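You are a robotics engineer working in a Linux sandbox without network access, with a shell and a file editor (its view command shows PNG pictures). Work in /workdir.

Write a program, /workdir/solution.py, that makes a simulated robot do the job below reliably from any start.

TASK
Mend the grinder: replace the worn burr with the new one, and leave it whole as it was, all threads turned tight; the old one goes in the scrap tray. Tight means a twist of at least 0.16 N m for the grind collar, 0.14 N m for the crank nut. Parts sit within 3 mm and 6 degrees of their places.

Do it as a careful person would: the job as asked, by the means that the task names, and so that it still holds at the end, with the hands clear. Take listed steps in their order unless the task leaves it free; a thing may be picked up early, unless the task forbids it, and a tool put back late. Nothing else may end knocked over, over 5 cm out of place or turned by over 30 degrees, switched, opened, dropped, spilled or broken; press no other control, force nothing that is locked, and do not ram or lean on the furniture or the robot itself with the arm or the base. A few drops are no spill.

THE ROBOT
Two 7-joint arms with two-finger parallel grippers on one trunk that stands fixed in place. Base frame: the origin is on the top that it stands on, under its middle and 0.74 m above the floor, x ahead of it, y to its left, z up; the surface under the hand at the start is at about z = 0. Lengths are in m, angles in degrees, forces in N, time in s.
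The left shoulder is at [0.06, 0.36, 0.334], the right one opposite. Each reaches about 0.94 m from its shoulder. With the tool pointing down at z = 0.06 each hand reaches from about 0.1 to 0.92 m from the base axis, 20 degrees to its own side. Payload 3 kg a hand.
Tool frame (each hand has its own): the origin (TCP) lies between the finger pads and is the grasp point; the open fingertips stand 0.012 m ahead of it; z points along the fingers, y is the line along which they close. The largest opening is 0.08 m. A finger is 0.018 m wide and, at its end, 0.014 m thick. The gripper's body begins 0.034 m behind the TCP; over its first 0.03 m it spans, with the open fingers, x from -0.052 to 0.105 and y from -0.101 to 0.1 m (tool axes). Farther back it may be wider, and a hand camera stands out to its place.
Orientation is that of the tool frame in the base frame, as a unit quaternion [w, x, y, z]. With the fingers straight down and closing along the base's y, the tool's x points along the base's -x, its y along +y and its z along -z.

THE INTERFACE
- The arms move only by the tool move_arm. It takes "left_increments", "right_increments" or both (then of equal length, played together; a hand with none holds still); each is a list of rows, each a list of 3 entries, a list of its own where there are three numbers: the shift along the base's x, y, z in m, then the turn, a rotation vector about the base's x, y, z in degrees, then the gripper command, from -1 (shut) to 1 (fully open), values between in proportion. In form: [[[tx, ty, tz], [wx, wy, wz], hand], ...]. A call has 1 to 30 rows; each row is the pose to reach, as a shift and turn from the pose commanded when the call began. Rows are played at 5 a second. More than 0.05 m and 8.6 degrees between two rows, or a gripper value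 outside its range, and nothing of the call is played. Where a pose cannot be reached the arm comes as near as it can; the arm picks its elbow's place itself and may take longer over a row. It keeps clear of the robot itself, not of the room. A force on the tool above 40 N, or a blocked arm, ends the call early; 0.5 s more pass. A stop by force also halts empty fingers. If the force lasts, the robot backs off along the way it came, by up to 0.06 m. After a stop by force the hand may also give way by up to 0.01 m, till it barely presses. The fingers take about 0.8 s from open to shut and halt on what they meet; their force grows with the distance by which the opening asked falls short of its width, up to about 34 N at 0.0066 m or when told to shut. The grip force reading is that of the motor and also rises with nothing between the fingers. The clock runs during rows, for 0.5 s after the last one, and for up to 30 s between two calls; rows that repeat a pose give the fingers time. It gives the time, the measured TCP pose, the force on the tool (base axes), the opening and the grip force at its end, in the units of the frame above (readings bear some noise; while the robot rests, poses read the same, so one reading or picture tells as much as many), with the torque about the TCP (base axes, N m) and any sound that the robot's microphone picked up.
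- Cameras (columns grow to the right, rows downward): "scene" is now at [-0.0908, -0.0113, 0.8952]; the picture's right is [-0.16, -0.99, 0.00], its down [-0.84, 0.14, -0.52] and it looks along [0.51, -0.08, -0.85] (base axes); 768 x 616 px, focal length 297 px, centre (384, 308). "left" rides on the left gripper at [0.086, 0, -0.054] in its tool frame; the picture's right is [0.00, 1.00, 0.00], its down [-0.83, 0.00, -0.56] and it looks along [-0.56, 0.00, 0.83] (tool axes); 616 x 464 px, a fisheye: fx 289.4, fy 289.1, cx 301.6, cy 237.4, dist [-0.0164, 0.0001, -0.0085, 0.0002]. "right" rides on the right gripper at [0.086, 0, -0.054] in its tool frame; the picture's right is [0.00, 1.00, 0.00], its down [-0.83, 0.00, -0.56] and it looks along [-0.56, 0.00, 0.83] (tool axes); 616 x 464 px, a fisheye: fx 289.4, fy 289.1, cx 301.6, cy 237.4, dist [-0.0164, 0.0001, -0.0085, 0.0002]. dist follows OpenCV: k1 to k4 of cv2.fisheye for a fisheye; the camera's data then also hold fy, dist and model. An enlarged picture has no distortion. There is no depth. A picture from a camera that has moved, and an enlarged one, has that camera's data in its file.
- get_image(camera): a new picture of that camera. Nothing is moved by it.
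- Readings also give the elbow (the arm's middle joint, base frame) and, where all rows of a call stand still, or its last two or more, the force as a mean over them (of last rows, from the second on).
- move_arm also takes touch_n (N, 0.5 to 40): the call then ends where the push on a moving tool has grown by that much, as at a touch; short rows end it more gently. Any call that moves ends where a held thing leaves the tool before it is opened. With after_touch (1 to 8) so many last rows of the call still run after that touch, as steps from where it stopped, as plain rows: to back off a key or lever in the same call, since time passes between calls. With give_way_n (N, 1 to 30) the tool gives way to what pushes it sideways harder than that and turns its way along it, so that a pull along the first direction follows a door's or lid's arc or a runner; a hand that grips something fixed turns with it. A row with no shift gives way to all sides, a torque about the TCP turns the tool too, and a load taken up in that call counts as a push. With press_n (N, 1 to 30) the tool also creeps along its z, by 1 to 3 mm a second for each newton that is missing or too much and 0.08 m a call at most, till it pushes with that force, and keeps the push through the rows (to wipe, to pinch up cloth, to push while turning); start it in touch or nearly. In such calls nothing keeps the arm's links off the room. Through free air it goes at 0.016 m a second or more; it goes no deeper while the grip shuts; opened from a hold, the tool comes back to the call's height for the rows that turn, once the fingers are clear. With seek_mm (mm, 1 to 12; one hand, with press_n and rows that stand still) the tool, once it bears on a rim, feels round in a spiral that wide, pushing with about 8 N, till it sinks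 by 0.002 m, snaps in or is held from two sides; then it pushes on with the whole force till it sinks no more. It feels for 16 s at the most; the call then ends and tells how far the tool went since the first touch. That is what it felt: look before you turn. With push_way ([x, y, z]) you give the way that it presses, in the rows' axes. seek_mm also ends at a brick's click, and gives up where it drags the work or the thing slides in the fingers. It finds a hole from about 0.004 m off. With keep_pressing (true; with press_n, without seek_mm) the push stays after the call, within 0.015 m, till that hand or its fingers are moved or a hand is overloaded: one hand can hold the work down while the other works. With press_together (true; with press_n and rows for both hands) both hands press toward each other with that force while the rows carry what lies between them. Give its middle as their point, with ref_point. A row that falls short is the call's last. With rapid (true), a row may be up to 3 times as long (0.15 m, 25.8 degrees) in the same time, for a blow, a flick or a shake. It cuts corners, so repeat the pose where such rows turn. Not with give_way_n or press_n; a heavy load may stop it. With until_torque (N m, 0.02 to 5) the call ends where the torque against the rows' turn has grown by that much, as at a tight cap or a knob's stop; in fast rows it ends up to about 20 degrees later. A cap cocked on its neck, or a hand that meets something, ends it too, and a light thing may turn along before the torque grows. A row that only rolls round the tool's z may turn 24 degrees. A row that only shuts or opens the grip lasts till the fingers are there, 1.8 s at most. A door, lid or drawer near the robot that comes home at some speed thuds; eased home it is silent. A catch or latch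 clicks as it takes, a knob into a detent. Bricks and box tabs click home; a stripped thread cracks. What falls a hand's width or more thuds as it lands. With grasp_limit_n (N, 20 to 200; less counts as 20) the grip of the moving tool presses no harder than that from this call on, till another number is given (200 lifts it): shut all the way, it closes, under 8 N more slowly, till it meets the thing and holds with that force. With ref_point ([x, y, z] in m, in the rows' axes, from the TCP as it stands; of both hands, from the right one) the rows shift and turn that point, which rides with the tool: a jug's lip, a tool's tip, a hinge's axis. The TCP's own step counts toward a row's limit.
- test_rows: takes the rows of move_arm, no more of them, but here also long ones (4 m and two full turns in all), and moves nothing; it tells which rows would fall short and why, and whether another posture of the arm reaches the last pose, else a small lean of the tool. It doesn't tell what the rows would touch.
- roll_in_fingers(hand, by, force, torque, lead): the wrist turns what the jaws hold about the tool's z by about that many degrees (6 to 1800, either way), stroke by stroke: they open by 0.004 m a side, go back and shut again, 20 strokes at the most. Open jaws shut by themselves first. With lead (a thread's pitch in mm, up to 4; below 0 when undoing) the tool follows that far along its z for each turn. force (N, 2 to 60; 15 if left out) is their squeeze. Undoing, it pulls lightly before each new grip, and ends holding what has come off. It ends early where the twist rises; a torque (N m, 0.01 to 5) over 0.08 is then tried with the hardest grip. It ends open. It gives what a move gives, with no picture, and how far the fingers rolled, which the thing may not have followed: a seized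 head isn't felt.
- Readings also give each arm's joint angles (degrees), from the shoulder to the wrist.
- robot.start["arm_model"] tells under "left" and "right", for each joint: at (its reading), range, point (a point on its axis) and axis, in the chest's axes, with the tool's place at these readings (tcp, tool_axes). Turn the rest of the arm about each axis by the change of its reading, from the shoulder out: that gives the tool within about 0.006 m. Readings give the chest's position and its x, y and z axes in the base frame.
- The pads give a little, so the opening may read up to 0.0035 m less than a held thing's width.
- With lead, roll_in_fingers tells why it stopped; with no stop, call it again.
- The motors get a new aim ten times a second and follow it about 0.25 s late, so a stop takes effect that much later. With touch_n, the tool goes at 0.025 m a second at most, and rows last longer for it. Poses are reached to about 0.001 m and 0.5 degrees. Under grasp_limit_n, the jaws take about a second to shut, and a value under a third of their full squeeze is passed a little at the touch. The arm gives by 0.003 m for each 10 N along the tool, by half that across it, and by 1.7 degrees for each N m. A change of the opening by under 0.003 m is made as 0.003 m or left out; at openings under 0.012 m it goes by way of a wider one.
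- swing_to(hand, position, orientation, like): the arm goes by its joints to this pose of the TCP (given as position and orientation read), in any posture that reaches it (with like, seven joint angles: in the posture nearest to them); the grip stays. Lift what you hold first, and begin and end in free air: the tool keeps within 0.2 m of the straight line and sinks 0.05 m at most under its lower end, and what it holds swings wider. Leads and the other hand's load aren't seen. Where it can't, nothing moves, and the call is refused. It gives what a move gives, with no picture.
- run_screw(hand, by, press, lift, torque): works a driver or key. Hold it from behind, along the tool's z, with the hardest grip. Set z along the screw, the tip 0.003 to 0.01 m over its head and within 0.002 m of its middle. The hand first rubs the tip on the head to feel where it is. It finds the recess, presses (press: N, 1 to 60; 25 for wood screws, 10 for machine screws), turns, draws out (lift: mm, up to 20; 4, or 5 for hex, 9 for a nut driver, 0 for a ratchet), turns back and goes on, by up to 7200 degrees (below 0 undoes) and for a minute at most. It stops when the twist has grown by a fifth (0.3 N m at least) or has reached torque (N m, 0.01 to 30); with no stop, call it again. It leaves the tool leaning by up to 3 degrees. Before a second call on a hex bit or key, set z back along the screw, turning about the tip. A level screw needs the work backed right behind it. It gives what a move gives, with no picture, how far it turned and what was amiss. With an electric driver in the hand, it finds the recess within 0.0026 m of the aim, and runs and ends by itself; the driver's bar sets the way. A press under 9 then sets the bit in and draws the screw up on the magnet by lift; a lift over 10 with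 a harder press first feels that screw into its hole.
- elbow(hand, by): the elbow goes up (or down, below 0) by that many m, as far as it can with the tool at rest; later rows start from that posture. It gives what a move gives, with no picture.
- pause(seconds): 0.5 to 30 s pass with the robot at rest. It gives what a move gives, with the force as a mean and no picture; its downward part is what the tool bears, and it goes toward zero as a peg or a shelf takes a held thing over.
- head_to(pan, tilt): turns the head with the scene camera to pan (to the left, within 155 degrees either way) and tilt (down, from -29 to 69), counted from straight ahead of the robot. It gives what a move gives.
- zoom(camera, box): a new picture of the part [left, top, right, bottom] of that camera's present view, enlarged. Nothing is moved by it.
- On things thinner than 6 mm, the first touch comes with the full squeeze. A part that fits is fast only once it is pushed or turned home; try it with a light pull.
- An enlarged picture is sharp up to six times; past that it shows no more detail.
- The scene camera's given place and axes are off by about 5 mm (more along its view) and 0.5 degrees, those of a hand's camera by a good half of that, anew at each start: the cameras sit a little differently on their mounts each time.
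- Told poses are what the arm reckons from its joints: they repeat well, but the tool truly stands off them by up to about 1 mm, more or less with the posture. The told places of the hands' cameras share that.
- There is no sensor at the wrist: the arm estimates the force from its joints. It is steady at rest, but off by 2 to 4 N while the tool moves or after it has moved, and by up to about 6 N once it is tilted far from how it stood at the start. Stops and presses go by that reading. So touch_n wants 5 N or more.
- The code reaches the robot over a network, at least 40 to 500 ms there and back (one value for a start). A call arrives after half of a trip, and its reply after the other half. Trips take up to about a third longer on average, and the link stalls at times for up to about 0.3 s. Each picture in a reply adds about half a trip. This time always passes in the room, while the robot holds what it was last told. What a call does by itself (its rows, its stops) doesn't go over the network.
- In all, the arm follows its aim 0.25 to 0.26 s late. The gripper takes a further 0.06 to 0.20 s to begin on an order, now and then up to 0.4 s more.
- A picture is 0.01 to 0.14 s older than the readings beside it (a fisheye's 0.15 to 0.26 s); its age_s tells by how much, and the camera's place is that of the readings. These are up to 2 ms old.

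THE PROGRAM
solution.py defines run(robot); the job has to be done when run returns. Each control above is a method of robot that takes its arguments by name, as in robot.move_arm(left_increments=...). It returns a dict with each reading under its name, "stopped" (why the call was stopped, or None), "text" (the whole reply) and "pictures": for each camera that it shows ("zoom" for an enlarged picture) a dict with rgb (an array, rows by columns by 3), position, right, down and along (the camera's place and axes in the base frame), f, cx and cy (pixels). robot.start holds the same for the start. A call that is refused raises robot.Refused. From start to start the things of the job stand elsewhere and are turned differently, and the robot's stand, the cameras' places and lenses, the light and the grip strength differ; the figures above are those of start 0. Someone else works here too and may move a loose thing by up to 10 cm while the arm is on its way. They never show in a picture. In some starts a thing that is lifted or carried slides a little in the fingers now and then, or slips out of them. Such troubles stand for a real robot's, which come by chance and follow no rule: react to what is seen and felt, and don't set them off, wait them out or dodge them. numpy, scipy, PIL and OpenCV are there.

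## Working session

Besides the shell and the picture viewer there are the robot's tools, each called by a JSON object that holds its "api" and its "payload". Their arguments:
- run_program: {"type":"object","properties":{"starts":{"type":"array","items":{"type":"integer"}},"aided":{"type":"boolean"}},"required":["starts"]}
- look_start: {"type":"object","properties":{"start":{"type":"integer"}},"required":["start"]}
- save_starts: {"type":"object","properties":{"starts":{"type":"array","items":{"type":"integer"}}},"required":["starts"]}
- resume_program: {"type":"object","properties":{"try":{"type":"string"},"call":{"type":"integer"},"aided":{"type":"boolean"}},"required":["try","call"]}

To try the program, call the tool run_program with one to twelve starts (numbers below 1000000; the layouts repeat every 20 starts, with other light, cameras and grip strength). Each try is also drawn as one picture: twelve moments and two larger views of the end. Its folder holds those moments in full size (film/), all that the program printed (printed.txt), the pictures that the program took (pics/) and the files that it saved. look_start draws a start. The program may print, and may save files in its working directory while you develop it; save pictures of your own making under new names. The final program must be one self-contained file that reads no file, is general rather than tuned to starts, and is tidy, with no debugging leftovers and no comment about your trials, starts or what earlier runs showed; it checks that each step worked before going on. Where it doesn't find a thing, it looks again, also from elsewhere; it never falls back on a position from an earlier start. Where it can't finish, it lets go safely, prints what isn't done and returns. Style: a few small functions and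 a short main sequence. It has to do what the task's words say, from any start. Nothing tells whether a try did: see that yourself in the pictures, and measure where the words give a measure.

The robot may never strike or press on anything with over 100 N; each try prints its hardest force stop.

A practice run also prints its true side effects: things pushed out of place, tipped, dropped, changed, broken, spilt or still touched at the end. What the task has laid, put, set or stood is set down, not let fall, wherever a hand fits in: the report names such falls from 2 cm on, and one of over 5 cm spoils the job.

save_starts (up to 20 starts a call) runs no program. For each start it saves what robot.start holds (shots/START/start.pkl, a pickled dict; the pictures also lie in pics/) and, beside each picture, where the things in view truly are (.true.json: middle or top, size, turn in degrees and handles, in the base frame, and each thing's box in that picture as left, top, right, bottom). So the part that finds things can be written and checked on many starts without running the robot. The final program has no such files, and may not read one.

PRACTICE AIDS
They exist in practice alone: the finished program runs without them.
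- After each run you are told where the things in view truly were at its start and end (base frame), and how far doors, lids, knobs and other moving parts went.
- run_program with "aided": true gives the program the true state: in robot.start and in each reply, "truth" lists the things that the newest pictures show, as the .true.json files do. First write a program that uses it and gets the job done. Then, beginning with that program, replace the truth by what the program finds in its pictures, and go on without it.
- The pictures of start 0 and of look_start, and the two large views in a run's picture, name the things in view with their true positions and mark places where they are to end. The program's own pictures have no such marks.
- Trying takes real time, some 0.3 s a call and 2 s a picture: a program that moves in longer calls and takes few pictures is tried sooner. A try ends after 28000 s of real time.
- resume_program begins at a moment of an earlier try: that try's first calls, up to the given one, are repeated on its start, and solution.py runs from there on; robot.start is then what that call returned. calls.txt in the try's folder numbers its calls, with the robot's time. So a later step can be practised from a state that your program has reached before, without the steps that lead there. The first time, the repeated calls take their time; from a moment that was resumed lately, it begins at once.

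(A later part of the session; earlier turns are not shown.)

```bash
cd /workdir; cat dev/v3/a_shapes.py dev/v3/b_view.py
```

```text
"""Replace the grinder's worn burr with the right arm, guided by the head and hand cameras."""
from collections import namedtuple
from contextlib import suppress

import cv2
import numpy as np
from scipy.spatial import ConvexHull
from scipy.spatial.transform import Rotation


# ---------------------------------------------------------------- shapes
# A shape is a list of convex pieces, each an array of points. Sizes are written in mm and kept in m.

def disc(radius, z, sides=32, x=0):
    angles = (np.arange(sides) + 0.5) * 2 * np.pi / sides
    corner = radius / np.cos(np.pi / sides)
    return np.c_[x + corner * np.cos(angles), corner * np.sin(angles), np.full(sides, z)] / 1000


def turned(*profile, **kind):
    rings = [disc(radius, z, **kind) for radius, z in profile]
    return [np.vstack(pair) for pair in zip(rings, rings[1:])]


def box(*spans, step=np.inf):
    axes = [np.linspace(a, b, 2 + int((b - a) / step) if b > a else 1) for a, b in spans]
    return np.stack(np.meshgrid(*axes), -1).reshape(-1, 3) / 1000


def face(z, *radii, sides=32):
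    return [disc(radius, z + 0.05 * index * np.sign(z - 1), sides) for index, radius in enumerate(radii)]


class Part(namedtuple('Part', 'name seat hold tilt width period rests handles body top under')):
    """seat: height of its foot in the grinder. hold, tilt, width: its usual grip, the TCP that far over its foot.
    period: the turn after which it looks the same (0 if it is round). rests: the ways (lean, spin) it can lie.
    handles: the points by which it can be held otherwise. body, top, under: its shape and its two faces."""
    __hash__, __eq__ = object.__hash__, object.__eq__


ANY_WAY = [(0, 0), (90, 0), (180, 0)]
NUT = Part('crank nut', 0.181, 0.0155, 0, 0.024, 0, ANY_WAY, [(0, 0, 10)],
           turned((7, 0), (7, 4)) + turned((12, 4), (12, 15.5)), face(15.5, 12, 3.8), face(0, 7, 3.8))
CRANK = Part('crank', 0.168, 0.0165, 45, 0.0235, 360, [(0, 0), (79, 90), (79, -90), (80, 0)],
             [(75, 0, 35), (0, 0, 6.5), (40, 0, 6.5)],
             turned((12, 0), (12, 13), sides=12) + [box((12, 80), (-6, 6), (3, 10))]
             + turned((6, 10), (12, 35), (8, 44), x=75),
             [box((11, 82), (-6, 6), (10, 10)), disc(12, 13, 12), disc(6.8, 13.05, 6), disc(11, 36, x=77)], [])
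COVER = Part('hopper cover', 0.145, 0.0205, 0, 0.057, 0, ANY_WAY, [(0, 0, 12.5)],
             turned((25, 0), (25, 7)) + turned((28.7, 7), (28.7, 18)), face(18, 28.7, 8.7), face(0, 25, 8.7))
HOPPER = Part('hopper', 0.110, 0.031, 45, 0.058, 0, ANY_WAY + [(63, 0)], [(0, 0, 28)],
              turned((19.5, 0), (19.5, 8), (29, 20), (29, 42)), face(42, 29, 26), face(0, 19.5, 17))
COLLAR = Part('grind collar', 0.084, 0.030, 45, 0.058, 0, ANY_WAY, [(0, 0, 17)],
              turned((28.7, 0), (28.7, 34)), face(34, 28.7, 20.5), face(0, 28.7, 25))
RING = Part('grinding ring', 0.076, 0.035, 45, 0.042, 0, ANY_WAY, [(0, 0, 15)],
            turned((21, 0), (21, 30)), face(30, 21, 16.5), face(0, 21, 15))
WORN = Part('worn burr', 0.076, 0.088, 45, 0.016, 60, [(0, 0), (94, 0)], [(0, 0, z) for z in (78, 90, 60, 42, 14)],
            turned((13.5, 0), (10, 28)) + turned((8, 28), (8, 92)) + turned((6, 92), (6, 104), sides=6),
            [disc(7.9, 92)] + face(104, 6, 3.9, sides=6), [])
NEW = WORN._replace(name='new burr')
STACK = [NUT, CRANK, COVER, HOPPER, COLLAR, RING]
POST_TOP = 0.1905

# The hand works a thread in strokes between the yaws low and high, by so many degrees a row.
Thread = namedtuple('Thread', 'pitch turns low high row torque')
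THREADS = {NUT: Thread(0.001, 6, -20, 210, 23, 0.35), COLLAR: Thread(0.002, 3, 25, 140, 8, 0.6)}

# The things that stand round the parts: how each looks from afar, and the room that the hand leaves it.
GRINDER = [box((-55, 55), (-55, 55), (0, 76))] + turned((29, 84), (29, 163))
GRINDER_ROOM = ([box((-57, 57), (-57, 57), (0, 77)), box((-83, 83), (-15, 15), (0, 40)),
                 box((-15, 15), (-83, 83), (0, 40))] + turned((26, 76), (26, 96)) + turned((12, 96), (12, 195)))
TRAY = [box((-75, 75), (-60, 60), (0, 35)), box((-75, 75), (-60, 60), (35, 35))]
TRAY_ROOM = ([box((-80, 80), (-65, 65), (-10, 0))] + [box((x, x + 10), (-65, 65), (0, 37)) for x in (-80, 70)]
             + [box((-80, 80), (y, y + 10), (0, 37)) for y in (-65, 55)])
LEAFLET = [np.vstack([box((-96, 96), (-210, 210), (0, 0)), box((0, 0), (-210, 210), (265, 265))])]
LEAFLET_ROOM = [np.vstack([box((-106, 104), (-217, 217), (0, 0)), box((-10, 8), (-217, 217), (274, 274))])]
WALL = box((-15, 300), (-1500, 1500), (-100, 1500))
SHOULDER = np.array([0.06, -0.36, 0.334])
ROBOT_FEET = turned((80, 0), (80, 30)) + [turned((110, 0), (110, 30))[0] + SHOULDER * [1, y, 0] for y in (1, -1)]

Spot = namedtuple('Spot', 'place turn score', defaults=(Rotation.identity(), 0))


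def turn_of(yaw, lean=0, spin=0):
    return Rotation.from_euler('ZYZ', [yaw, lean, spin], degrees=True)


def placed(shape, spot):
    return [piece @ spot.turn.as_matrix().T + spot.place for piece in shape]


def heading(angle):
    return np.array([np.cos(np.radians(angle)), np.sin(np.radians(angle)), 0])


def bearing(vector):
    return np.degrees(np.arctan2(vector[1], vector[0]))


def facing(spot):
    return bearing(spot.turn.apply([1, 0, 0]))


def wrap(angle, period=360):
    return (angle + period / 2) % period - period / 2


def apart(a, b):
    return np.linalg.norm(a[:2] - b[:2])


def upright(spot):
    return spot.turn.apply([0, 0, 1])[2] > 0.95


def bounds(shape, spot):
    points = np.vstack(placed(shape, spot))
    return points.min(0), points.max(0)


def middle_of(part, spot):
    return sum(bounds(part.body, spot)) / 2


def solids(pieces):
    return (np.array([piece.min(0) for piece in pieces]), np.array([piece.max(0) for piece in pieces]),
            [ConvexHull(piece).equations for piece in pieces])


def clearance(points, obstacles, least=0.03):
    """How far the points keep from the obstacles; distances over the given one are not told apart."""
    lows, highs, planes = obstacles
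    for index in np.flatnonzero(((lows - least < points.max(0)) & (highs + least > points.min(0))).all(1)):
        near = points[((points > lows[index] - least) & (points < highs[index] + least)).all(1)]
        least = (near @ planes[index][:, :3].T + planes[index][:, 3]).max(1).min(initial=least)
    return least


# ---------------------------------------------------------------- seeing

def project(picture, points):
    x, y, z = ((points - picture['position']) @ picture[axis] for axis in ('right', 'down', 'along'))
    scale = 1 / np.maximum(z, 1e-6)
    if picture.get('model') == 'fisheye':
        radius = np.hypot(x, y) + 1e-9
        angle = np.arctan2(radius, z)
        scale = angle * np.polyval(np.r_[picture['dist'][::-1], 1], angle ** 2) / radius
    return np.stack([picture['cx'] + picture['f'] * scale * x,
                     picture['cy'] + picture.get('fy', picture['f']) * scale * y], -1)


def blurred(image, sigma):
    return cv2.GaussianBlur(image.astype(np.float32), (0, 0), sigma)


def edges(image):
    """Each edge as a thin ridge of height one, its direction coded without regard to which side is brighter."""
    smooth = blurred(image, 1)
    x, y = (np.atleast_3d(cv2.Sobel(smooth, -1, *way)) for way in ((1, 0), (0, 1)))
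    xx, yy, xy = (x * x).sum(2), (y * y).sum(2), (x * y).sum(2)
    power = xx + yy
    grain = 1 + 12 * np.median(power[smooth.any(2)]) if image.ndim == 3 else 1
    return np.dstack([xx - yy, 2 * xy]) / (cv2.dilate(power, np.ones((5, 5))) + np.float32(grain))[..., None]


def borders(mask):
    """The border of a region, each piece of it pointing inward."""
    return np.dstack(np.gradient(blurred(mask > 0, 1.5)))


class View:
    """A picture laid onto a level square: columns run along the base's x, rows along its y."""

    def __init__(self, picture, centre, half, step):
        self.eye, self.corner, self.step = picture['position'], centre - [half, half, 0], step
        span = np.arange(0, 2 * half, step)
        self.points = self.corner + np.dstack([*np.meshgrid(span, span), np.zeros((len(span),) * 2)])
        smooth = blurred(picture['rgb'], 0.4 * step * picture['f'] / np.linalg.norm(centre - self.eye))
        self.rgb = cv2.remap(smooth, project(picture, self.points).astype(np.float32), None, cv2.INTER_LINEAR)
        self.logs = np.log(blurred(self.rgb, 1) + 5)
        self.green = self.logs[..., 1:2] - self.logs[..., ::2]
        self.code, self.field = edges, edges(self.rgb)

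    def only(self, mask):
        """Match shapes against this region from now on, not against the picture's edges."""
        self.code, self.field = borders, borders(mask)
        return self

    def table(self):
        """Where the picture has the table's green, judged against its own colour cast."""
        seen = self.green[self.rgb.any(2)]
        usual = np.median(seen[seen.sum(1) >= np.median(seen.sum(1))], 0)
        return (self.green > usual - [0.1, 0.13]).all(2) & self.rgb.any(2)

    def reddest(self):
        red = (self.green[..., 0] < -0.45) & (self.green[..., 1] < 0.25)
        column, row = cv2.minMaxLoc(blurred(red, 0.04 / self.step))[3]
        return self.points[row, column]

    def pixels(self, points):
        rays = points - self.eye
        return (self.eye + rays * (self.corner[2] - self.eye[2]) / rays[:, 2:] - self.corner)[:, :2] / self.step

    def sketch(self, pieces):
        outlines = [self.pixels(p) for p in sorted(pieces, key=lambda p: -np.linalg.norm(p.mean(0) - self.eye))]
        corner = np.floor(np.vstack(outlines).min(0)) - 5
        size = (np.vstack(outlines).max(0) - corner + 6).astype(int)
        canvas = np.zeros(size[::-1] * 3, np.uint8)
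        for index, outline in enumerate(outlines):
            hull = cv2.convexHull(np.int32(16 * (3 * (outline - corner) + 1)))
            cv2.fillConvexPoly(canvas, hull, 80 + index * 67 % 170, shift=4)
        return cv2.resize(canvas, tuple(size), interpolation=cv2.INTER_AREA), corner

    def fit(self, shape, spot, reach):
        """Slide the drawn shape to where the picture bears it out best."""
        pieces = placed(shape, spot)
        canvas, corner = self.sketch(pieces)
        pattern, slack = self.code(canvas), int(reach / self.step) + 1
        size = canvas.shape[1] + 2 * slack, canvas.shape[0] + 2 * slack
        window = cv2.warpAffine(self.field, np.c_[np.eye(2), slack - corner], size)
        scores = cv2.matchTemplate(window, pattern, cv2.TM_CCORR) / (pattern ** 2).sum()
        _, score, _, peak = cv2.minMaxLoc(cv2.resize(scores, None, fx=3, fy=3, interpolation=cv2.INTER_CUBIC))
        nearness = (self.eye[2] - np.vstack(pieces)[:, 2].mean()) / (self.eye[2] - self.corner[2])
        shift = ((np.array(peak) - 1) / 3 - slack) * self.step * nearness
        return Spot(spot.place + [*shift, 0], spot.turn, score)

    def best(self, shape, spots, reach, turns=(0,)):
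        ranked = sorted((self.fit(shape, spot, reach) for spot in spots), key=lambda spot: -spot.score)
        closer = [Spot(spot.place, turn_of(turn) * spot.turn) for spot in ranked[:3] for turn in turns]
        return max((self.fit(shape, spot, reach / 4) for spot in closer), key=lambda spot: spot.score)

    def strays(self, known, wall):
        """Middles of the small things on the table that the known pieces do not account for."""
        hidden = np.uint8(self.points[..., 0] > wall)
        for piece in known:
            cv2.fillConvexPoly(hidden, cv2.convexHull(np.int32(self.pixels(piece))), 1)
        detail = abs(self.logs - blurred(self.logs, 3)).max(2)
        marked = cv2.morphologyEx(np.uint8(~self.table() | (detail > 0.1)), cv2.MORPH_CLOSE, np.ones((5, 5)))
        marked = cv2.morphologyEx(marked & ~cv2.dilate(hidden, np.ones((9, 9))), cv2.MORPH_OPEN, np.ones((4, 4)))
        _, _, sizes, middles = cv2.connectedComponentsWithStats(marked)
        return [self.corner + [*middle * self.step, 0] for size, middle in zip(sizes[1:], middles[1:])
                if size[2:4].max() * self.step < 0.17]
```

```bash
cd /workdir; cat dev/v3/c_arm.py
```

```text
# ---------------------------------------------------------------- the arm
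# A pose is (x, y, z, yaw, tilt): the hand leans by tilt toward the heading yaw, and its fingers close level.

class Setback(Exception):
    """A move or a check has failed; the step can be tried again."""


HAND = np.vstack([box((-13, 13), (-101, 101), (-34, -34), step=12), box((-25, 25), (-101, 101), (-70, -55), step=15),
                  box((-32, 32), (-104, 104), (-160, -85), step=18), box((-52, -31), (-18, 18), (-88, -47), step=13),
                  box((71, 107), (-22, 22), (-84, -57), step=15), box((89, 89), (-22, 22), (-45, -45), step=12),
                  box((-50, 50), (-50, 50), (-170, -100), step=18), box((-65, 65), (-65, 65), (-290, -190), step=34)])
FINGER = box((-9, 9), (0, 18), (-34, 12), step=12)
LINK = box((-45, 45), (-45, 45), (-45, 45), step=45)
YAWS = range(0, 360, 10)
ALIKE = [0.03, 0.03, 0.03, 16, 16]  # poses that differ by less are in reach or out of it together
HOME = np.array([0.33, -0.5, 0.45, 0, 0])
PLAIN_POSTURE = [-25, -35, 0, 140, 0, 75, -25]


def tool_turn(pose):
    return turn_of(pose[3], 180 + pose[4])


def wrist_of(pose):
    along = tool_turn(pose).apply([0, 0, 1])
    inward = np.cross(along, np.cross(SHOULDER - pose[:3], along))
    return pose[:3] - 0.21 * along + 0.088 * inward / np.linalg.norm(inward)


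def hand_points(pose, gap):
    finger = FINGER + [0, gap / 2, 0]
    return tool_turn(pose).apply(np.vstack([HAND, finger, finger * [1, -1, 1]])) + pose[:3]


def forearm_points(pose):
    wrist = wrist_of(pose)
    toward_elbow = heading(bearing(SHOULDER - wrist)) + [0, 0, 0.5]
    return np.vstack([LINK + wrist + way * toward_elbow for way in (0, 0.09, 0.18)])


def depth(tilt):
    """How far the hand reaches below the TCP."""
    return -hand_points(np.array([0, 0, 0, 0, tilt]), 0)[:, 2].min()


def at_height(pose, z):
    return np.r_[pose[:2], z, pose[3:]]


def raised(pose, by):
    return at_height(pose, pose[2] + by)


def line(*corners, step=0.04, turn=8):
    poses = []
    for start, end in zip(corners, corners[1:]):
        count = max(1, np.linalg.norm((end - start)[:3]) / step, np.linalg.norm((end - start)[3:]) / turn)
        poses += list(np.linspace(start, end, int(np.ceil(count)) + 1)[1:])
    return poses


def within_roll(pose):
    """The same pose, its yaw counted the way round that the wrist can roll."""
    middle = bearing(pose[:3] - SHOULDER) + 45
    return np.r_[pose[:3], middle + wrap(pose[3] - middle), pose[4]]


def strain(pose):
    """How ill a pose suits the right arm: stretched, folded, near the robot or rolled far."""
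    wrist = wrist_of(pose)
    stretch, roll = np.linalg.norm(wrist - SHOULDER), pose[3] - bearing(pose[:3] - SHOULDER)
    excess = (stretch - 0.62, 10 * (stretch - 0.7), 0.3 - stretch, 0.2 - np.hypot(*wrist[:2]),
              0.3 - apart(wrist, SHOULDER * [1, -1, 1]), (abs(roll - 45) - 135) / 300)
    return 5 * np.maximum(excess, 0).sum() + 0.0007 * abs(roll - 20)


class Arm:
    def __init__(self, robot, side):
        self.robot, self.side, self.pose, self.gap = robot, side, HOME, 0.08
        self.read(robot.start)
        self.adopt()

    def read(self, reply):
        self.position, self.force, self.torque, quaternion, self.opening, self.joints = (
            np.array(reply[f'{self.side}_{key}'])
            for key in ('position', 'force', 'torque', 'orientation', 'finger_gap', 'joint angles'))
        self.turn, self.text = Rotation.from_quat(np.roll(quaternion, -1)), reply['text']

    def adopt(self):
        """Count further moves from the measured pose."""
        axes = self.turn.as_matrix()
        yaw = self.pose[3] + wrap(bearing([axes[1, 1], -axes[0, 1]]) - self.pose[3])
        self.pose, self.aim = np.r_[self.position, yaw, bearing([-axes[2, 2], axes[2, 0]])], self.turn

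    def rows(self, poses, gaps):
        return {self.side + '_increments': [
            [(pose[:3] - self.pose[:3]).tolist(), (tool_turn(pose) * self.aim.inv()).as_rotvec(degrees=True).tolist(),
             float(gap / 0.04 - 1)] for pose, gap in zip(poses, gaps)]}

    def reaches(self, corners):
        poses = line(self.pose, *corners, step=1, turn=60)
        return self.robot.test_rows(**self.rows(poses, [self.gap] * len(poses)))['text'].startswith('every row')

    def play(self, poses, gaps=None, **options):
        """Go through the poses; True if a stop that the options ask for has ended them early."""
        gaps = gaps or [self.gap] * len(poses)
        for first in range(0, len(poses), 30):
            some, grips = poses[first:first + 30], gaps[first:first + 30]
            reply = self.robot.move_arm(**self.rows(some, grips), **options)
            self.read(reply)
            self.pose, self.aim, self.gap = some[-1].copy(), tool_turn(some[-1]), grips[-1]
            stopped = reply['stopped'] or ''
            if 'changed by' in stopped:
                self.pose[2] = self.position[2]
                return True
            if stopped or np.linalg.norm(self.position - self.pose[:3]) > 0.015:
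                self.pose = min(some, key=lambda pose: (tool_turn(pose) * self.turn.inv()).magnitude())
                self.adopt()
                if options and stopped and not any(word in stopped for word in ('left the tool', 'blocked', 'limit')):
                    return True
                raise Setback(stopped or 'the arm fell short')
        return False

    def move(self, pose, gap=None, step=0.04):
        for _ in range(3):
            poses = line(self.pose, pose, step=step)
            self.play(poses, None if gap is None else [gap] * len(poses))
            if np.linalg.norm(self.position - pose[:3]) < 0.004 and (self.turn * self.aim.inv()).magnitude() < 0.05:
                return
            self.rest()
        raise Setback('the arm fell short')

    def rest(self, seconds=0.5):
        self.read(self.robot.pause(seconds=seconds))
        self.adopt()

    def settle(self):
        """Come to rest and take out what is left of the error."""
        pose = self.pose
        self.rest()
        self.play([pose] * 2)

    def feel(self, z, force=6, step=0.04):
        """Go straight down to this height; True if something is touched on the way."""
        return self.play(line(self.pose, at_height(self.pose, z), step=step), touch_n=force)

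    def swing(self, posture):
        """Change to another posture of the joints, ending at the same pose."""
        self.read(self.robot.swing_to(hand=self.side, position=self.position.tolist(), like=posture,
                                      orientation=np.roll(self.turn.as_quat(), 1).tolist()))
        self.adopt()

    def fingers(self, gap):
        self.play([self.pose] * 2, [gap] * 2)


# ---------------------------------------------------------------- the hand camera

SEEN = 0.25


def camera_axes(picture):
    return np.array([picture['right'], picture['down'], picture['along']]).T


def match(picture, shape, spots, reach, step, turns=(0,)):
    """The best fit of the shape near one of the spots."""
    corners = np.vstack([bounds(shape, spot) for spot in spots])
    middle, size = (corners.min(0) + corners.max(0)) / 2, np.ptp(corners, axis=0)
    view = View(picture, middle, size[:2].max() / 2 + size[2] / 3 + reach + 0.01, step)
    return view.best(shape, spots, reach, turns)


def spun(spot, turns):
    return [Spot(spot.place, turn_of(turn) * spot.turn) for turn in turns]


class Eyes:
    def __init__(self, robot, arm):
        self.robot, self.arm = robot, arm
        self.mount = np.array([0, -0.0411, -0.093])  # from the TCP to the camera, in the camera's axes

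    def placed(self, picture):
        return dict(picture, position=picture['tcp'] + camera_axes(picture) @ self.mount)

    def picture(self, centre, half):
        """A picture of the level square round this point, enlarged if the square is small."""
        reply = self.robot.get_image(camera='right')
        picture = self.placed(dict(reply['pictures']['right'], tcp=self.arm.position))
        pixels = project(picture, centre + half * box((-1000, 1000), (-1000, 1000), (0, 0)))
        size = max(np.ptp(pixels, axis=0).max(), 104)
        if size > 400:
            return picture
        corner = np.clip((pixels.min(0) + pixels.max(0) - size) / 2, 0, np.array(picture['rgb'].shape[1::-1]) - size)
        reply = self.robot.zoom(camera='right', box=[int(value) for value in (*corner, *(corner + size))])
        return self.placed(dict(reply['pictures']['zoom'], tcp=self.arm.position))

    def calibrate(self, pictures, nut):
        """Correct the camera's mount until all these pictures agree on the nut's place, and return that place."""
        for reach, step in (0.015, 0.0003), (0.004, 0.0002):
            terms, misses = [], []
            for picture in map(self.placed, pictures):
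                seen = match(picture, NUT.top, [Spot(nut)], reach, step)
                if seen.score > SEEN:
                    ray = bounds(NUT.top, seen)[1][2] * np.eye(3)[2] + seen.place * [1, 1, 0] - picture['position']
                    across = np.eye(3) - np.outer(ray, ray) / (ray @ ray)
                    terms.append(across @ np.c_[camera_axes(picture), -np.eye(3)[:, :2]])
                    misses.append(across @ (nut - seen.place))
            if len(terms) < len(pictures) - 1:
                raise Setback('the crank nut is not where the grinder seemed to be')
            change = np.linalg.lstsq(np.vstack(terms), np.hstack(misses), rcond=None)[0]
            self.mount, nut = self.mount + change[:3], nut + [*change[3:], 0]
        if abs(np.vstack(terms) @ change - np.hstack(misses)).max() > 0.002:
            raise Setback('the pictures of the crank nut do not agree')
        return nut

    def find(self, part, spot, reach, swing=15):
        """Measure where a part lies that is known to be within reach and swing of this spot."""
        shape = part.top if upright(spot) else part.body + part.top + part.under
        low, high = bounds(shape, spot)
        picture = self.picture((low + high) / 2, (high - low)[:2].max() * (0.5 + swing / 180) + reach + 0.005)
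        step = max(0.00015, (high - low).max() / (130 if upright(spot) and part is not CRANK else 300))
        if upright(spot) and not part.period:
            return match(picture, shape, [spot], reach, step)
        return match(picture, shape, spun(spot, range(-swing, swing + 1, 3)), reach, step, np.arange(-2, 2.1, 0.5))

    def recognise(self, part, rests, point):
        """The likeliest way for the part to lie, if it is what covers this point of the table."""
        picture, found = self.picture(point, 0.1), []
        for lean, spin in rests:
            spots = []
            for yaw in YAWS if lean % 180 or part is CRANK else [0]:
                turn = turn_of(yaw, lean, spin)
                low, high = bounds(part.body, Spot(np.zeros(3), turn))
                middle = point + (picture['position'] - point) * (high - low)[2] / 2 / picture['position'][2]
                spots.append(Spot(middle - (low + high) / 2, turn))
            turns = range(-6, 7, 2) if len(spots) > 1 else [0]
            found.append(match(picture, part.body + part.top + part.under, spots, 0.04, 0.0006, turns))
        return max(found, key=lambda spot: spot.score)
```

```bash
cd /workdir; cat dev/v3/d_job.py
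```

```text
# ---------------------------------------------------------------- the job

def read_scene(picture):
    """The wall's x and the spots of grinder, tray and leaflet in a picture of the head camera."""
    view = View(picture, np.array([0.8, 0.15, 0]), 0.25, 0.004)
    green = np.median(view.green[..., 0], 0)
    wall = view.points[0, 2 + (green[:-4] - green[4:]).argmax(), 0]
    view = View(picture, np.array([wall - 0.57, -0.1, 0]), 0.55, 0.003)
    tray = view.best(TRAY, spun(Spot(view.reddest()), range(0, 180, 10)), 0.05, range(-4, 5, 2))
    view.only(~view.table())

    def anywhere(shape, nearest, yaws):
        places = [p for p in box((nearest, 650), (-450, 350), (0, 0), step=130) if apart(p, tray.place) > 0.08]
        return view.best(shape, [spot for p in places for spot in spun(Spot(p), yaws)], 0.08, range(-6, 7, 2))
    return wall, anywhere(GRINDER, 250, range(0, 90, 15)), tray, anywhere(LEAFLET, 400, range(-48, 49, 6))


def open_gap(part):
    return min(0.08, part.width + 0.02)


def shut_gap(part):
    """Narrow enough for the hardest grip, yet too wide to catch the post or the burr if the part is gone."""
    return part.width - 0.009


def evident(part, spot):
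    return spot.score > (SEEN if part.period else 1.6 * SEEN)


def grips(part, spot):
    """(cost, pose) of each way to grip a loose part: its usual grip is free, one that rights it costs under 1."""
    if upright(spot):
        for yaw in [facing(spot) + 180] if part is CRANK else YAWS:
            yield 0, np.r_[spot.place + [0, 0, part.hold], yaw, part.tilt]
    up, body = spot.turn.apply([0, 0, 1]), solids(placed(part.body, spot))
    for rank, handle in enumerate(np.array(part.handles) / 1000):
        for tilt in -35, -20, 0, 20, 40, 55:
            lowest = depth(tilt) + 0.001
            for yaw in bearing(up) + np.arange(0, 360, 15):
                pose = np.r_[spot.place + spot.turn.apply(handle), yaw, tilt]
                pose[:3] -= tool_turn(pose).apply([0, 0, 0.004])
                pose[2] = max(pose[2], lowest)
                needed = abs(wrap(tilt - bearing([up[2], up @ heading(yaw)]) - 10)) - 90 * (up[2] < -0.5)
                skew = abs(up @ heading(yaw + 90))
                rights = not upright(spot) and skew < 0.1 and needed < 47 + 250 * handle[2]
                if clearance(hand_points(pose, open_gap(part)), body) > 0.002:
                    yield (0.5 if rights else 2 + min(skew, 1.2 - skew)) + rank / 10 + abs(tilt - 10) / 300, pose


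class Job:
    def __init__(self, robot):
        self.robot, self.arm = robot, Arm(robot, 'right')
        self.eyes = Eyes(robot, self.arm)
        self.wall = self.axis = self.tray = self.crank_yaw = None
        self.fixtures = []      # pieces of what never moves
        self.spots = {}         # where each part is, unless it is held or lost
        self.held = self.grip = self.width = None   # the part in the hand, its spot in the tool's frame, the opening
        self.lost_at = None     # where a search begins
        self.barred = []        # poses at which the hand has met something in this step
        self.upset = False      # whether the part of this step may have toppled

    # ------------------------------------------------------------ getting about

    def seat(self, part):
        return Spot(self.axis + [0, 0, part.seat], turn_of(self.crank_yaw))

    def over_post(self, place):
        return apart(place, self.axis) < 0.01

    def mounted(self, part):
        return part in self.spots and self.over_post(self.spots[part].place)

    def carried(self, pose):
        return Spot(pose[:3] + tool_turn(pose).apply(self.grip.place), tool_turn(pose) * self.grip.turn)

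    def pieces(self, but=None):
        parts = [piece for part, spot in self.spots.items() if part is not but for piece in placed(part.body, spot)]
        return self.fixtures + placed(TRAY_ROOM, self.tray) + parts

    def obstacles(self, but=None):
        reserved = placed(WORN.body, self.tray) if self.held not in (None, WORN) else []
        return solids([*self.pieces(but), *reserved, WALL + [self.wall, 0, 0]])

    def clear(self, poses, gap, obstacles, margin):
        for pose in poses:
            load = placed(self.held.body, self.carried(pose)) if self.held else []
            if clearance(np.vstack([hand_points(pose, gap), forearm_points(pose), *load]), obstacles) < margin:
                return False
        return True

    def route(self, goal):
        """Up, across at the lowest free height, and down; the hand turns on the way, first, last or mid-table."""
        start, obstacles, middle = self.arm.pose, self.obstacles(), [0.38, -0.05, 0]
        for margin in 0.012, 0.002:
            for via in ([], [np.r_[start[:3], goal[3:]]], [np.r_[goal[:3], start[3:]]],
                        [np.r_[middle, start[3:]], np.r_[middle, goal[3:]]]):
                levels = ([at_height(pose, max(start[2], goal[2]) + by) for pose in (start, *via, goal)]
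                          for by in np.arange(0, 0.35, 0.02))
                for corners in levels:
                    if self.clear(line(*corners, step=0.015)[::-1], self.arm.gap, obstacles, margin):
                        if self.arm.reaches([*corners, goal, raised(goal, 0.1)]):
                            return [*corners, goal]
                        break
        return []

    def travel(self, goal, gap=None):
        route = self.route(goal)
        if not route:
            raise Setback('there is no free way')
        for pose in route:
            if abs(pose - self.arm.pose).max() > 0.002:
                self.arm.move(pose, gap)
        self.arm.settle()
        self.check_hold()

    def unwind(self):
        """Give the arm its plain posture back if work near its base has wound it up."""
        if abs(self.arm.joints[2]) > 90 and self.route(HOME):
            self.travel(HOME)
            with suppress(self.robot.Refused):
                self.arm.swing(PLAIN_POSTURE)

    def choose(self, options, gap, margin, but=None):
        """The pose of the cheapest option (cost, pose, later poses) that the hand has the room and the reach for."""
        self.unwind()
        obstacles, ranked, failed = self.obstacles(but), [], list(self.barred)
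        for cost, *poses in options:
            poses = [within_roll(pose) for pose in poses]
            cost += sum(map(strain, poses))
            ranked += [(cost, margin, poses), (cost + 0.6, margin / 3, poses), (cost + 2.5, 0, poses)]
        for _, room, poses in sorted(ranked, key=lambda option: option[0]):
            hopeless = len(failed) > 25 or any((abs(poses[0] - pose) < ALIKE).all() for pose in failed)
            descents = (raised(pose, by) for by in np.arange(0, 0.26, 0.02) for pose in poses)
            if not hopeless and self.clear(descents, gap, obstacles, room):
                if self.route(poses[0]):
                    return poses[0]
                failed.append(poses[0])
        raise Setback('the hand cannot get there')

    # ------------------------------------------------------------ finding things

    def survey(self):
        """Find the wall, grinder, tray and leaflet with the head camera, then the grinder's axis with the hand's."""
        left = Arm(self.robot, 'left')
        left.rest()
        left.move(HOME * [1, -1, 1, 1, 1])
        for pan, shift in (0, 0), (-15, 0.1), (15, -0.1):
            self.arm.move(at_height(self.arm.pose, HOME[2]))
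            self.arm.move(HOME + [shift, 0, 0, 0, 0])
            self.robot.head_to(pan=pan, tilt=60)
            self.wall, grinder, self.tray, leaflet = read_scene(self.robot.get_image(camera='scene')['pictures']['scene'])
            if grinder.score > 0.6 and self.tray.score > 0.35 and leaflet.score > 0.25:
                break
        else:
            raise Setback('the grinder, the tray or the leaflet is not to be seen')
        self.fixtures = ROBOT_FEET + placed(LEAFLET_ROOM, leaflet)
        nut, pictures = grinder.place + [0, 0, NUT.seat], []
        for view in (0.24, -20, 0), (0.25, 20, 45), (0.25, 90, 45), (0.26, 90, 0), (0.24, 150, 45), (0.24, 200, 0):
            self.travel(np.r_[nut[:2], view])
            pictures.append(self.eyes.picture(nut + [0, 0, NUT.hold], 0.05))
            if len(pictures) == 1:
                nut = match(pictures[0], NUT.top, [Spot(nut)], 0.035, 0.0004).place
        self.axis = self.eyes.calibrate(pictures, nut) * [1, 1, 0]
        shift = self.axis - grinder.place
        self.wall, self.tray = self.wall + shift[0], Spot(self.tray.place + shift, self.tray.turn)
        self.fixtures = (ROBOT_FEET + placed(LEAFLET_ROOM, Spot(leaflet.place + shift, leaflet.turn))
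                         + placed(GRINDER_ROOM, Spot(self.axis, grinder.turn)))
        self.crank_yaw = 0
        self.crank_yaw = facing(self.inspect(CRANK, 180))
        self.spots = {part: self.seat(part) for part in STACK + [WORN]}
        self.lost_at = self.axis - [0.02, 0, 0]

    def inspect(self, part, swing):
        """Look at a part in the grinder, from another side if need be."""
        for yaw in 90, 40, 140:
            self.travel(np.r_[self.axis[:2], 0.245, yaw, 45])
            spot = self.eyes.find(part, self.seat(part), 0.003, swing)
            if spot.score > SEEN:
                return spot
        raise Setback(f'the {part.name} is not to be seen in the grinder')

    def guesses(self, part):
        """Where the part was left, then the likeliest thing on the table from one vantage point after another."""
        if part in self.spots:
            self.lost_at = self.spots[part].place
            yield self.spots[part]
            self.upset = True
        vantages = sorted(box((200, 500), (-600, 300), (0, 0), step=310), key=lambda place: apart(place, self.lost_at))
        for vantage in [self.lost_at] + vantages:
            self.spots.pop(part, None)
            options = [(4 * apart(place, vantage), np.r_[place[:2], 0.37, yaw, 20])
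                       for place in box((150, 600), (-600, 350), (0, 0), step=51) for yaw in YAWS[::4]]
            self.travel(self.choose(options, 0.08, 0.02), 0.08)
            below = self.arm.position * [1, 1, 0] - 0.06 * heading(self.arm.pose[3])
            view = View(self.eyes.picture(below, 0.3), below, 0.3, 0.0015)
            hand = placed([FINGER + [0, y, 0] for y in (-0.058, 0.04)], Spot(self.arm.position, self.arm.turn))
            points = view.strays(self.pieces() + hand, self.wall - 0.01) + [self.tray.place] * self.upset
            found = [self.eyes.recognise(part, part.rests if self.upset else part.rests[:1], point)
                     for point in sorted(points, key=lambda point: apart(point, below))[:6] if apart(point, below) < 0.4]
            for spot in sorted(found, key=lambda spot: -spot.score):
                known = (apart(middle_of(part, spot), middle_of(*other)) < 0.02 for other in self.spots.items())
                if evident(part, spot) and not any(known):
                    yield spot
                    break

    def viewpoint(self, part, spot):
        """Right over an upright part; a little back from a toppled one, so that the fingers do not hide it."""
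        place = spot.place if upright(spot) else middle_of(part, spot)
        top = max(bounds(part.body, spot)[1][2], np.vstack(part.body)[:, 2].max())
        options = []
        for yaw in YAWS:
            askew = abs(wrap(yaw - facing(spot) - 180)) if part is CRANK and upright(spot) else 0
            for back, by, tilt in (0, 0.045, 45), (0, 0.045, 25), (0.04, 0.08, 45), (0.04, 0.15, 20), (0.15, 0.25, 20):
                if back or upright(spot):
                    pose = np.r_[(place + back * heading(yaw))[:2], top + by, yaw, tilt]
                    options.append((3 * by + (45 - tilt + askew) / 200, pose))
        return self.choose(options, open_gap(part), 0.012)

    def locate(self, part):
        """Look at a loose part from close by until it is seen to be where it was thought to be."""
        for spot in self.guesses(part):
            for _ in range(4):
                self.spots[part], middle = spot, middle_of(part, spot)
                self.travel(self.viewpoint(part, spot), open_gap(part))
                if self.upset:
                    spot = self.eyes.recognise(part, part.rests, middle * [1, 1, 0])
                spot = self.eyes.find(part, spot, 0.02, 30 if part.period == 60 else 15)
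                if not evident(part, spot):
                    break
                if np.linalg.norm(middle_of(part, spot) - middle) < 0.006:
                    self.spots[part] = spot
                    return
        self.spots.pop(part, None)
        if self.over_post(self.lost_at):
            self.spots[part] = self.seat(part)
        raise Setback(f'the {part.name} is not to be found on the table')

    def locate_tray(self):
        for _ in range(4):
            options = [(0, np.r_[self.tray.place[:2], 0.22, yaw, 45]) for yaw in YAWS]
            self.travel(self.choose(options, self.arm.gap, 0.012))
            view = View(self.eyes.picture(self.tray.place, 0.25), self.tray.place, 0.25, 0.0015)
            spots = spun(self.tray, range(-40, 41, 5)) + spun(Spot(view.reddest()), range(0, 180, 10))
            before, self.tray = self.tray, view.best(TRAY, spots, 0.05, range(-3, 4))
            if self.tray.score > SEEN and apart(before.place, self.tray.place) < 0.02:
                return
        raise Setback('the tray is not to be found')

    # ------------------------------------------------------------ taking and putting

    def grasp(self, part):
        """Grip the part; True if in its usual grip, False if in one by which it can only be righted or moved."""
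        arm, spot = self.arm, self.spots[part]
        if self.mounted(part):
            pose = np.r_[spot.place + [0, 0, part.hold], facing(spot) + 180 if part is CRANK else 90, part.tilt]
            pose = within_roll(pose)
            self.travel(at_height(pose, max(0.225, pose[2] + 0.04)), open_gap(part))
        else:
            pose = self.choose(grips(part, spot), open_gap(part), 0.012, but=part)
            self.travel(raised(pose, 0.05), open_gap(part))
        usual = upright(spot) and np.allclose([*(pose[:3] - spot.place), pose[4]], [0, 0, part.hold, part.tilt])
        self.barred.append(pose)
        if arm.feel(pose[2], 10) and arm.position[2] > pose[2] + 0.003:
            raise Setback(f'the hand met something over the {part.name}')
        self.barred.pop()
        self.lost_at = self.spots.pop(part).place
        arm.fingers(shut_gap(part) if usual else 0)
        if arm.opening < 0.004 or usual and abs(arm.opening - part.width) > 0.003:
            raise Setback(f'the {part.name} is not between the fingers')
        inverse = tool_turn(pose).inv()
        self.held, self.width = part, arm.opening
        self.grip = Spot(inverse.apply(spot.place - arm.pose[:3]), inverse * spot.turn)
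        return usual

    def holding(self):
        return abs(self.arm.opening - self.width) < 0.003

    def check_hold(self):
        if self.held and not self.holding():
            raise Setback(f'the {self.held.name} has slipped')

    def lift(self):
        """Raise the held part off the table, or free of the grinder."""
        arm, part = self.arm, self.held
        if not self.over_post(arm.pose):
            return arm.move(raised(arm.pose, 0.05))
        if part in THREADS:
            self.unscrew(part, THREADS[part])
        arm.play(line(arm.pose, raised(arm.pose, 0.012), step=0.004))
        arm.move(at_height(arm.pose, max(arm.pose[2], POST_TOP + 0.018 + part.hold)), step=0.03)

    def take(self, part):
        """Get the part into its usual grip from wherever it is, putting it down in between if that takes more."""
        for _ in range(7):
            if not self.mounted(part):
                self.locate(part)
            usual = self.grasp(part)
            self.lift()
            if usual:
                return
            self.park()
            self.upset = True
        raise Setback(f'the {part.name} cannot be stood up')

    def landing(self):
        """The TCP's height and tilt for setting the held part down: as near upright as it will rest."""
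        options = []
        for tilt in range(-56, 77):
            spot = self.carried(np.array([0, 0, 0, 0, tilt]))
            foot, hand = -bounds(self.held.body, spot)[0][2], depth(tilt)
            lean = np.degrees(np.arccos(np.clip(spot.turn.apply([0, 0, 1])[2], -1, 1)))
            cost = abs(wrap(lean, 90)) + lean / 6 + abs(tilt - self.arm.pose[4]) / 50
            options.append((cost + 3000 * max(0, hand - foot - 0.005), max(foot, hand), tilt))
        return min(options)[1:]

    def set_down(self, pose):
        arm = self.arm
        self.travel(raised(pose, 0.05))
        arm.move(raised(pose, 0.02))
        for _ in range(2):
            if arm.position[2] > pose[2] + 0.002:
                arm.feel(pose[2] - 0.012, step=0.002)
        self.let_go(self.carried(pose))

    def let_go(self, spot):
        arm, part = self.arm, self.held
        self.check_hold()
        arm.fingers(open_gap(part))
        self.held, self.spots[part] = None, spot
        arm.move(at_height(arm.pose, max(arm.pose[2] + 0.05, 0.225 if self.over_post(arm.pose) else 0)), step=0.03)

    def park(self):
        """Set the held part down on a free patch near the grinder, if possible with room for its next grip."""
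        part, obstacles, options = self.held, self.obstacles(), []
        z, tilt = self.landing()
        onward = sorted(grips(part, self.carried(np.array([0, 0, z, 0, tilt]))),
                        key=lambda grip: grip[0] + abs(wrap(grip[1][3], 180)) / 1000)[:2]
        for place in box((120, 620), (-600, 300), (0, 0), step=25):
            room = clearance(place[None], obstacles, 0.11) - part.width / 2
            cost = apart(place, self.axis) - min(room, 0.06)
            for yaw in bearing(place - SHOULDER) + np.arange(-80, 161, 20) if room > 0.035 else []:
                pose = np.r_[place[:2], z, yaw, tilt]
                options.append((cost + 3, pose))
                for extra, grip in onward:
                    options.append((cost + extra, pose, np.r_[place + turn_of(yaw).apply(grip[:3]), yaw + grip[3], grip[4]]))
        self.set_down(self.choose(options, open_gap(part), 0.025))

    # ------------------------------------------------------------ threads and fits

    def regrip(self, part, z, yaw):
        """Let go of a threaded part, swing the hand back and grip it again."""
        pose = np.r_[self.axis[:2], z, yaw, part.tilt]
        poses = [self.arm.pose, *line(self.arm.pose, pose, turn=THREADS[part].row), pose, pose]
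        self.arm.play(poses, [part.width + 0.012] * (len(poses) - 1) + [shut_gap(part)])

    def unscrew(self, part, thread):
        """Undo the part stroke by stroke, until it follows a light pull."""
        arm, z, stroke = self.arm, self.arm.position[2], []
        for _ in range(int((thread.turns + 2) * 360 / (thread.high - thread.low))):
            arm.play(stroke + [at_height(stroke[-1] if stroke else arm.pose, z + 0.003)] * 2)
            if arm.position[2] > z + 0.002:
                return
            self.regrip(part, z, thread.low)
            z += thread.pitch * (thread.high - thread.low) / 360
            stroke = line(arm.pose, np.r_[self.axis[:2], z, thread.high, part.tilt], turn=thread.row)
        raise Setback(f'the {part.name} does not come off')

    def twist(self, part):
        """Turn a little further and measure the torque that the part bears, from the change as the fingers open."""
        arm = self.arm
        arm.play([arm.pose - [0, 0, 0, 6, 0]] * 4)
        loaded = arm.torque[2]
        arm.play([arm.pose] * 4, [part.width + 0.012] * 4)
        return loaded - arm.torque[2]

    def tighten(self, part, thread):
        """Screw the part down stroke by stroke, until it has had its turns and bears more than the torque asked."""
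        arm, z, left = self.arm, self.arm.position[2] - 0.001, thread.turns * 360
        for _ in range(40):
            start = arm.pose[3]
            end = np.r_[self.axis[:2], z - thread.pitch * (start - thread.low) / 360, thread.low, part.tilt]
            row = thread.row if left > 400 else min(thread.row, 10)
            stopped = arm.play(line(arm.pose, end, turn=row), until_torque=thread.torque)
            left -= start - arm.pose[3]
            z = max(z - thread.pitch * (start - arm.pose[3]) / 360, part.seat + part.hold)
            if (stopped or left < 0) and self.twist(part) > 0.2 and left < 300:
                return arm.fingers(shut_gap(part))
            if left < -720:
                break
            self.regrip(part, z, thread.high)
        raise Setback(f'the {part.name} does not get tight')

    def insert(self, part):
        """Lower the part over the post by touch, feeling round for the way in where it bears on a rim."""
        arm, home = self.arm, part.seat + part.hold
        slack = 0.008 if part in THREADS else 0.003 if part is HOPPER else 0.005
        for attempt in range(4):
            if attempt == 1:
                arm.play([raised(arm.pose, -0.003)] * 2)
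                arm.play([at_height(arm.pose, arm.position[2] + 0.001)])
            elif attempt:
                arm.play([arm.pose] * 4, press_n=8, seek_mm=4, push_way=[0, 0, -1])
                arm.adopt()
            arm.feel(home - 0.004)
            if arm.position[2] < home + slack:
                return
        raise Setback(f'the {part.name} does not go in')

    def snap_in(self):
        arm = self.arm
        while arm.force[2] < 34 and arm.pose[2] > HOPPER.seat + HOPPER.hold - 0.014:
            arm.play([raised(arm.pose, -0.0015)] * 2)
            if 'snap' in arm.text:
                return arm.play([at_height(arm.pose, arm.position[2])])
        raise Setback('the hopper does not snap in')

    def align(self, part):
        """Turn a seated part until it faces the way that the crank did at the start."""
        for _ in range(5):
            self.spots[part] = Spot(self.seat(part).place, self.inspect(part, 30).turn)
            error = wrap(self.crank_yaw - facing(self.spots[part]), part.period)
            if abs(error) < 2.5:
                return
            self.grasp(part)
            self.arm.move(self.arm.pose + [0, 0, 0, error, 0])
            self.let_go(self.seat(part))
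        raise Setback(f'the {part.name} does not face the right way')

    # ------------------------------------------------------------ the steps

    def remove(self, part):
        if not self.mounted(part):
            return self.locate(part)
        self.take(part)
        self.park()

    def scrap(self, part):
        for _ in range(3):
            if not self.mounted(part):
                self.locate(part)
                x, y, _ = self.tray.turn.inv().apply(middle_of(part, self.spots[part]) - self.tray.place)
                if abs(x) < 0.06 and abs(y) < 0.045:
                    return
            self.take(part)
            self.locate_tray()
            options = [(0, np.r_[self.tray.place[:2], part.hold + 0.004, yaw, part.tilt]) for yaw in YAWS]
            self.set_down(self.choose(options, open_gap(part), 0.012))
        raise Setback(f'the {part.name} is not in the tray')

    def mount(self, part):
        if self.mounted(part):
            self.remove(part)
        self.take(part)
        yaw = THREADS[part].high if part in THREADS else 90
        pose = np.r_[self.axis[:2], POST_TOP + 0.018 + part.hold, yaw, part.tilt]
        if part.period:
            pose[3] += wrap(self.crank_yaw - facing(self.carried(pose)), part.period)
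        self.unwind()
        self.travel(pose)
        self.insert(part)
        if part in THREADS:
            self.tighten(part, THREADS[part])
        if part is HOPPER:
            self.snap_in()
        self.let_go(self.seat(part))
        if part.period:
            self.align(part)

    def free_hand(self):
        """After a setback: put down what the hand still holds, or note that it has lost it."""
        arm, part = self.arm, self.held
        arm.rest(2)
        if part and self.holding():
            self.lift()
            return self.park()
        if part:
            self.held, self.lost_at = None, arm.position * [1, 1, 0]
            if self.over_post(arm.pose):
                self.spots[part] = self.seat(part)
        arm.fingers(min(0.08, arm.opening + 0.02))

    def withdraw(self):
        self.arm.move(at_height(self.arm.pose, max(self.arm.pose[2], 0.35)))

    def abandon(self):
        """The last resort: lower what is held until it rests, and open the hand."""
        with suppress(Setback, self.robot.Refused):
            if self.held:
                self.arm.feel(0.012)
            self.arm.fingers(0.08)
            self.withdraw()

    def manages(self, step, *parts):
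        """Do a step, beginning it anew after each setback; False if it keeps failing."""
        for _ in range(8):
            try:
                if self.upset:
                    self.free_hand()
                step(*parts)
                self.upset, self.barred = False, []
                return True
            except (Setback, self.robot.Refused) as setback:
                print('Setback:', setback)
                self.upset = True
        return False


def run(robot):
    job = Job(robot)
    steps = [('find the grinder', job.survey), ('find the new burr', job.locate, NEW),
             *((f'take off the {part.name}', job.remove, part) for part in STACK),
             ('put the worn burr in the tray', job.scrap, WORN),
             *((f'fit the {part.name}', job.mount, part) for part in [NEW] + STACK[::-1]),
             ('check the crank', job.align, CRANK)]
    while steps and job.manages(*steps[0][1:]):
        del steps[0]
    if not job.manages(job.withdraw):
        job.abandon()
    print('Not done: ' + ', '.join(step[0] for step in steps) if steps else 'The grinder is mended.')
```

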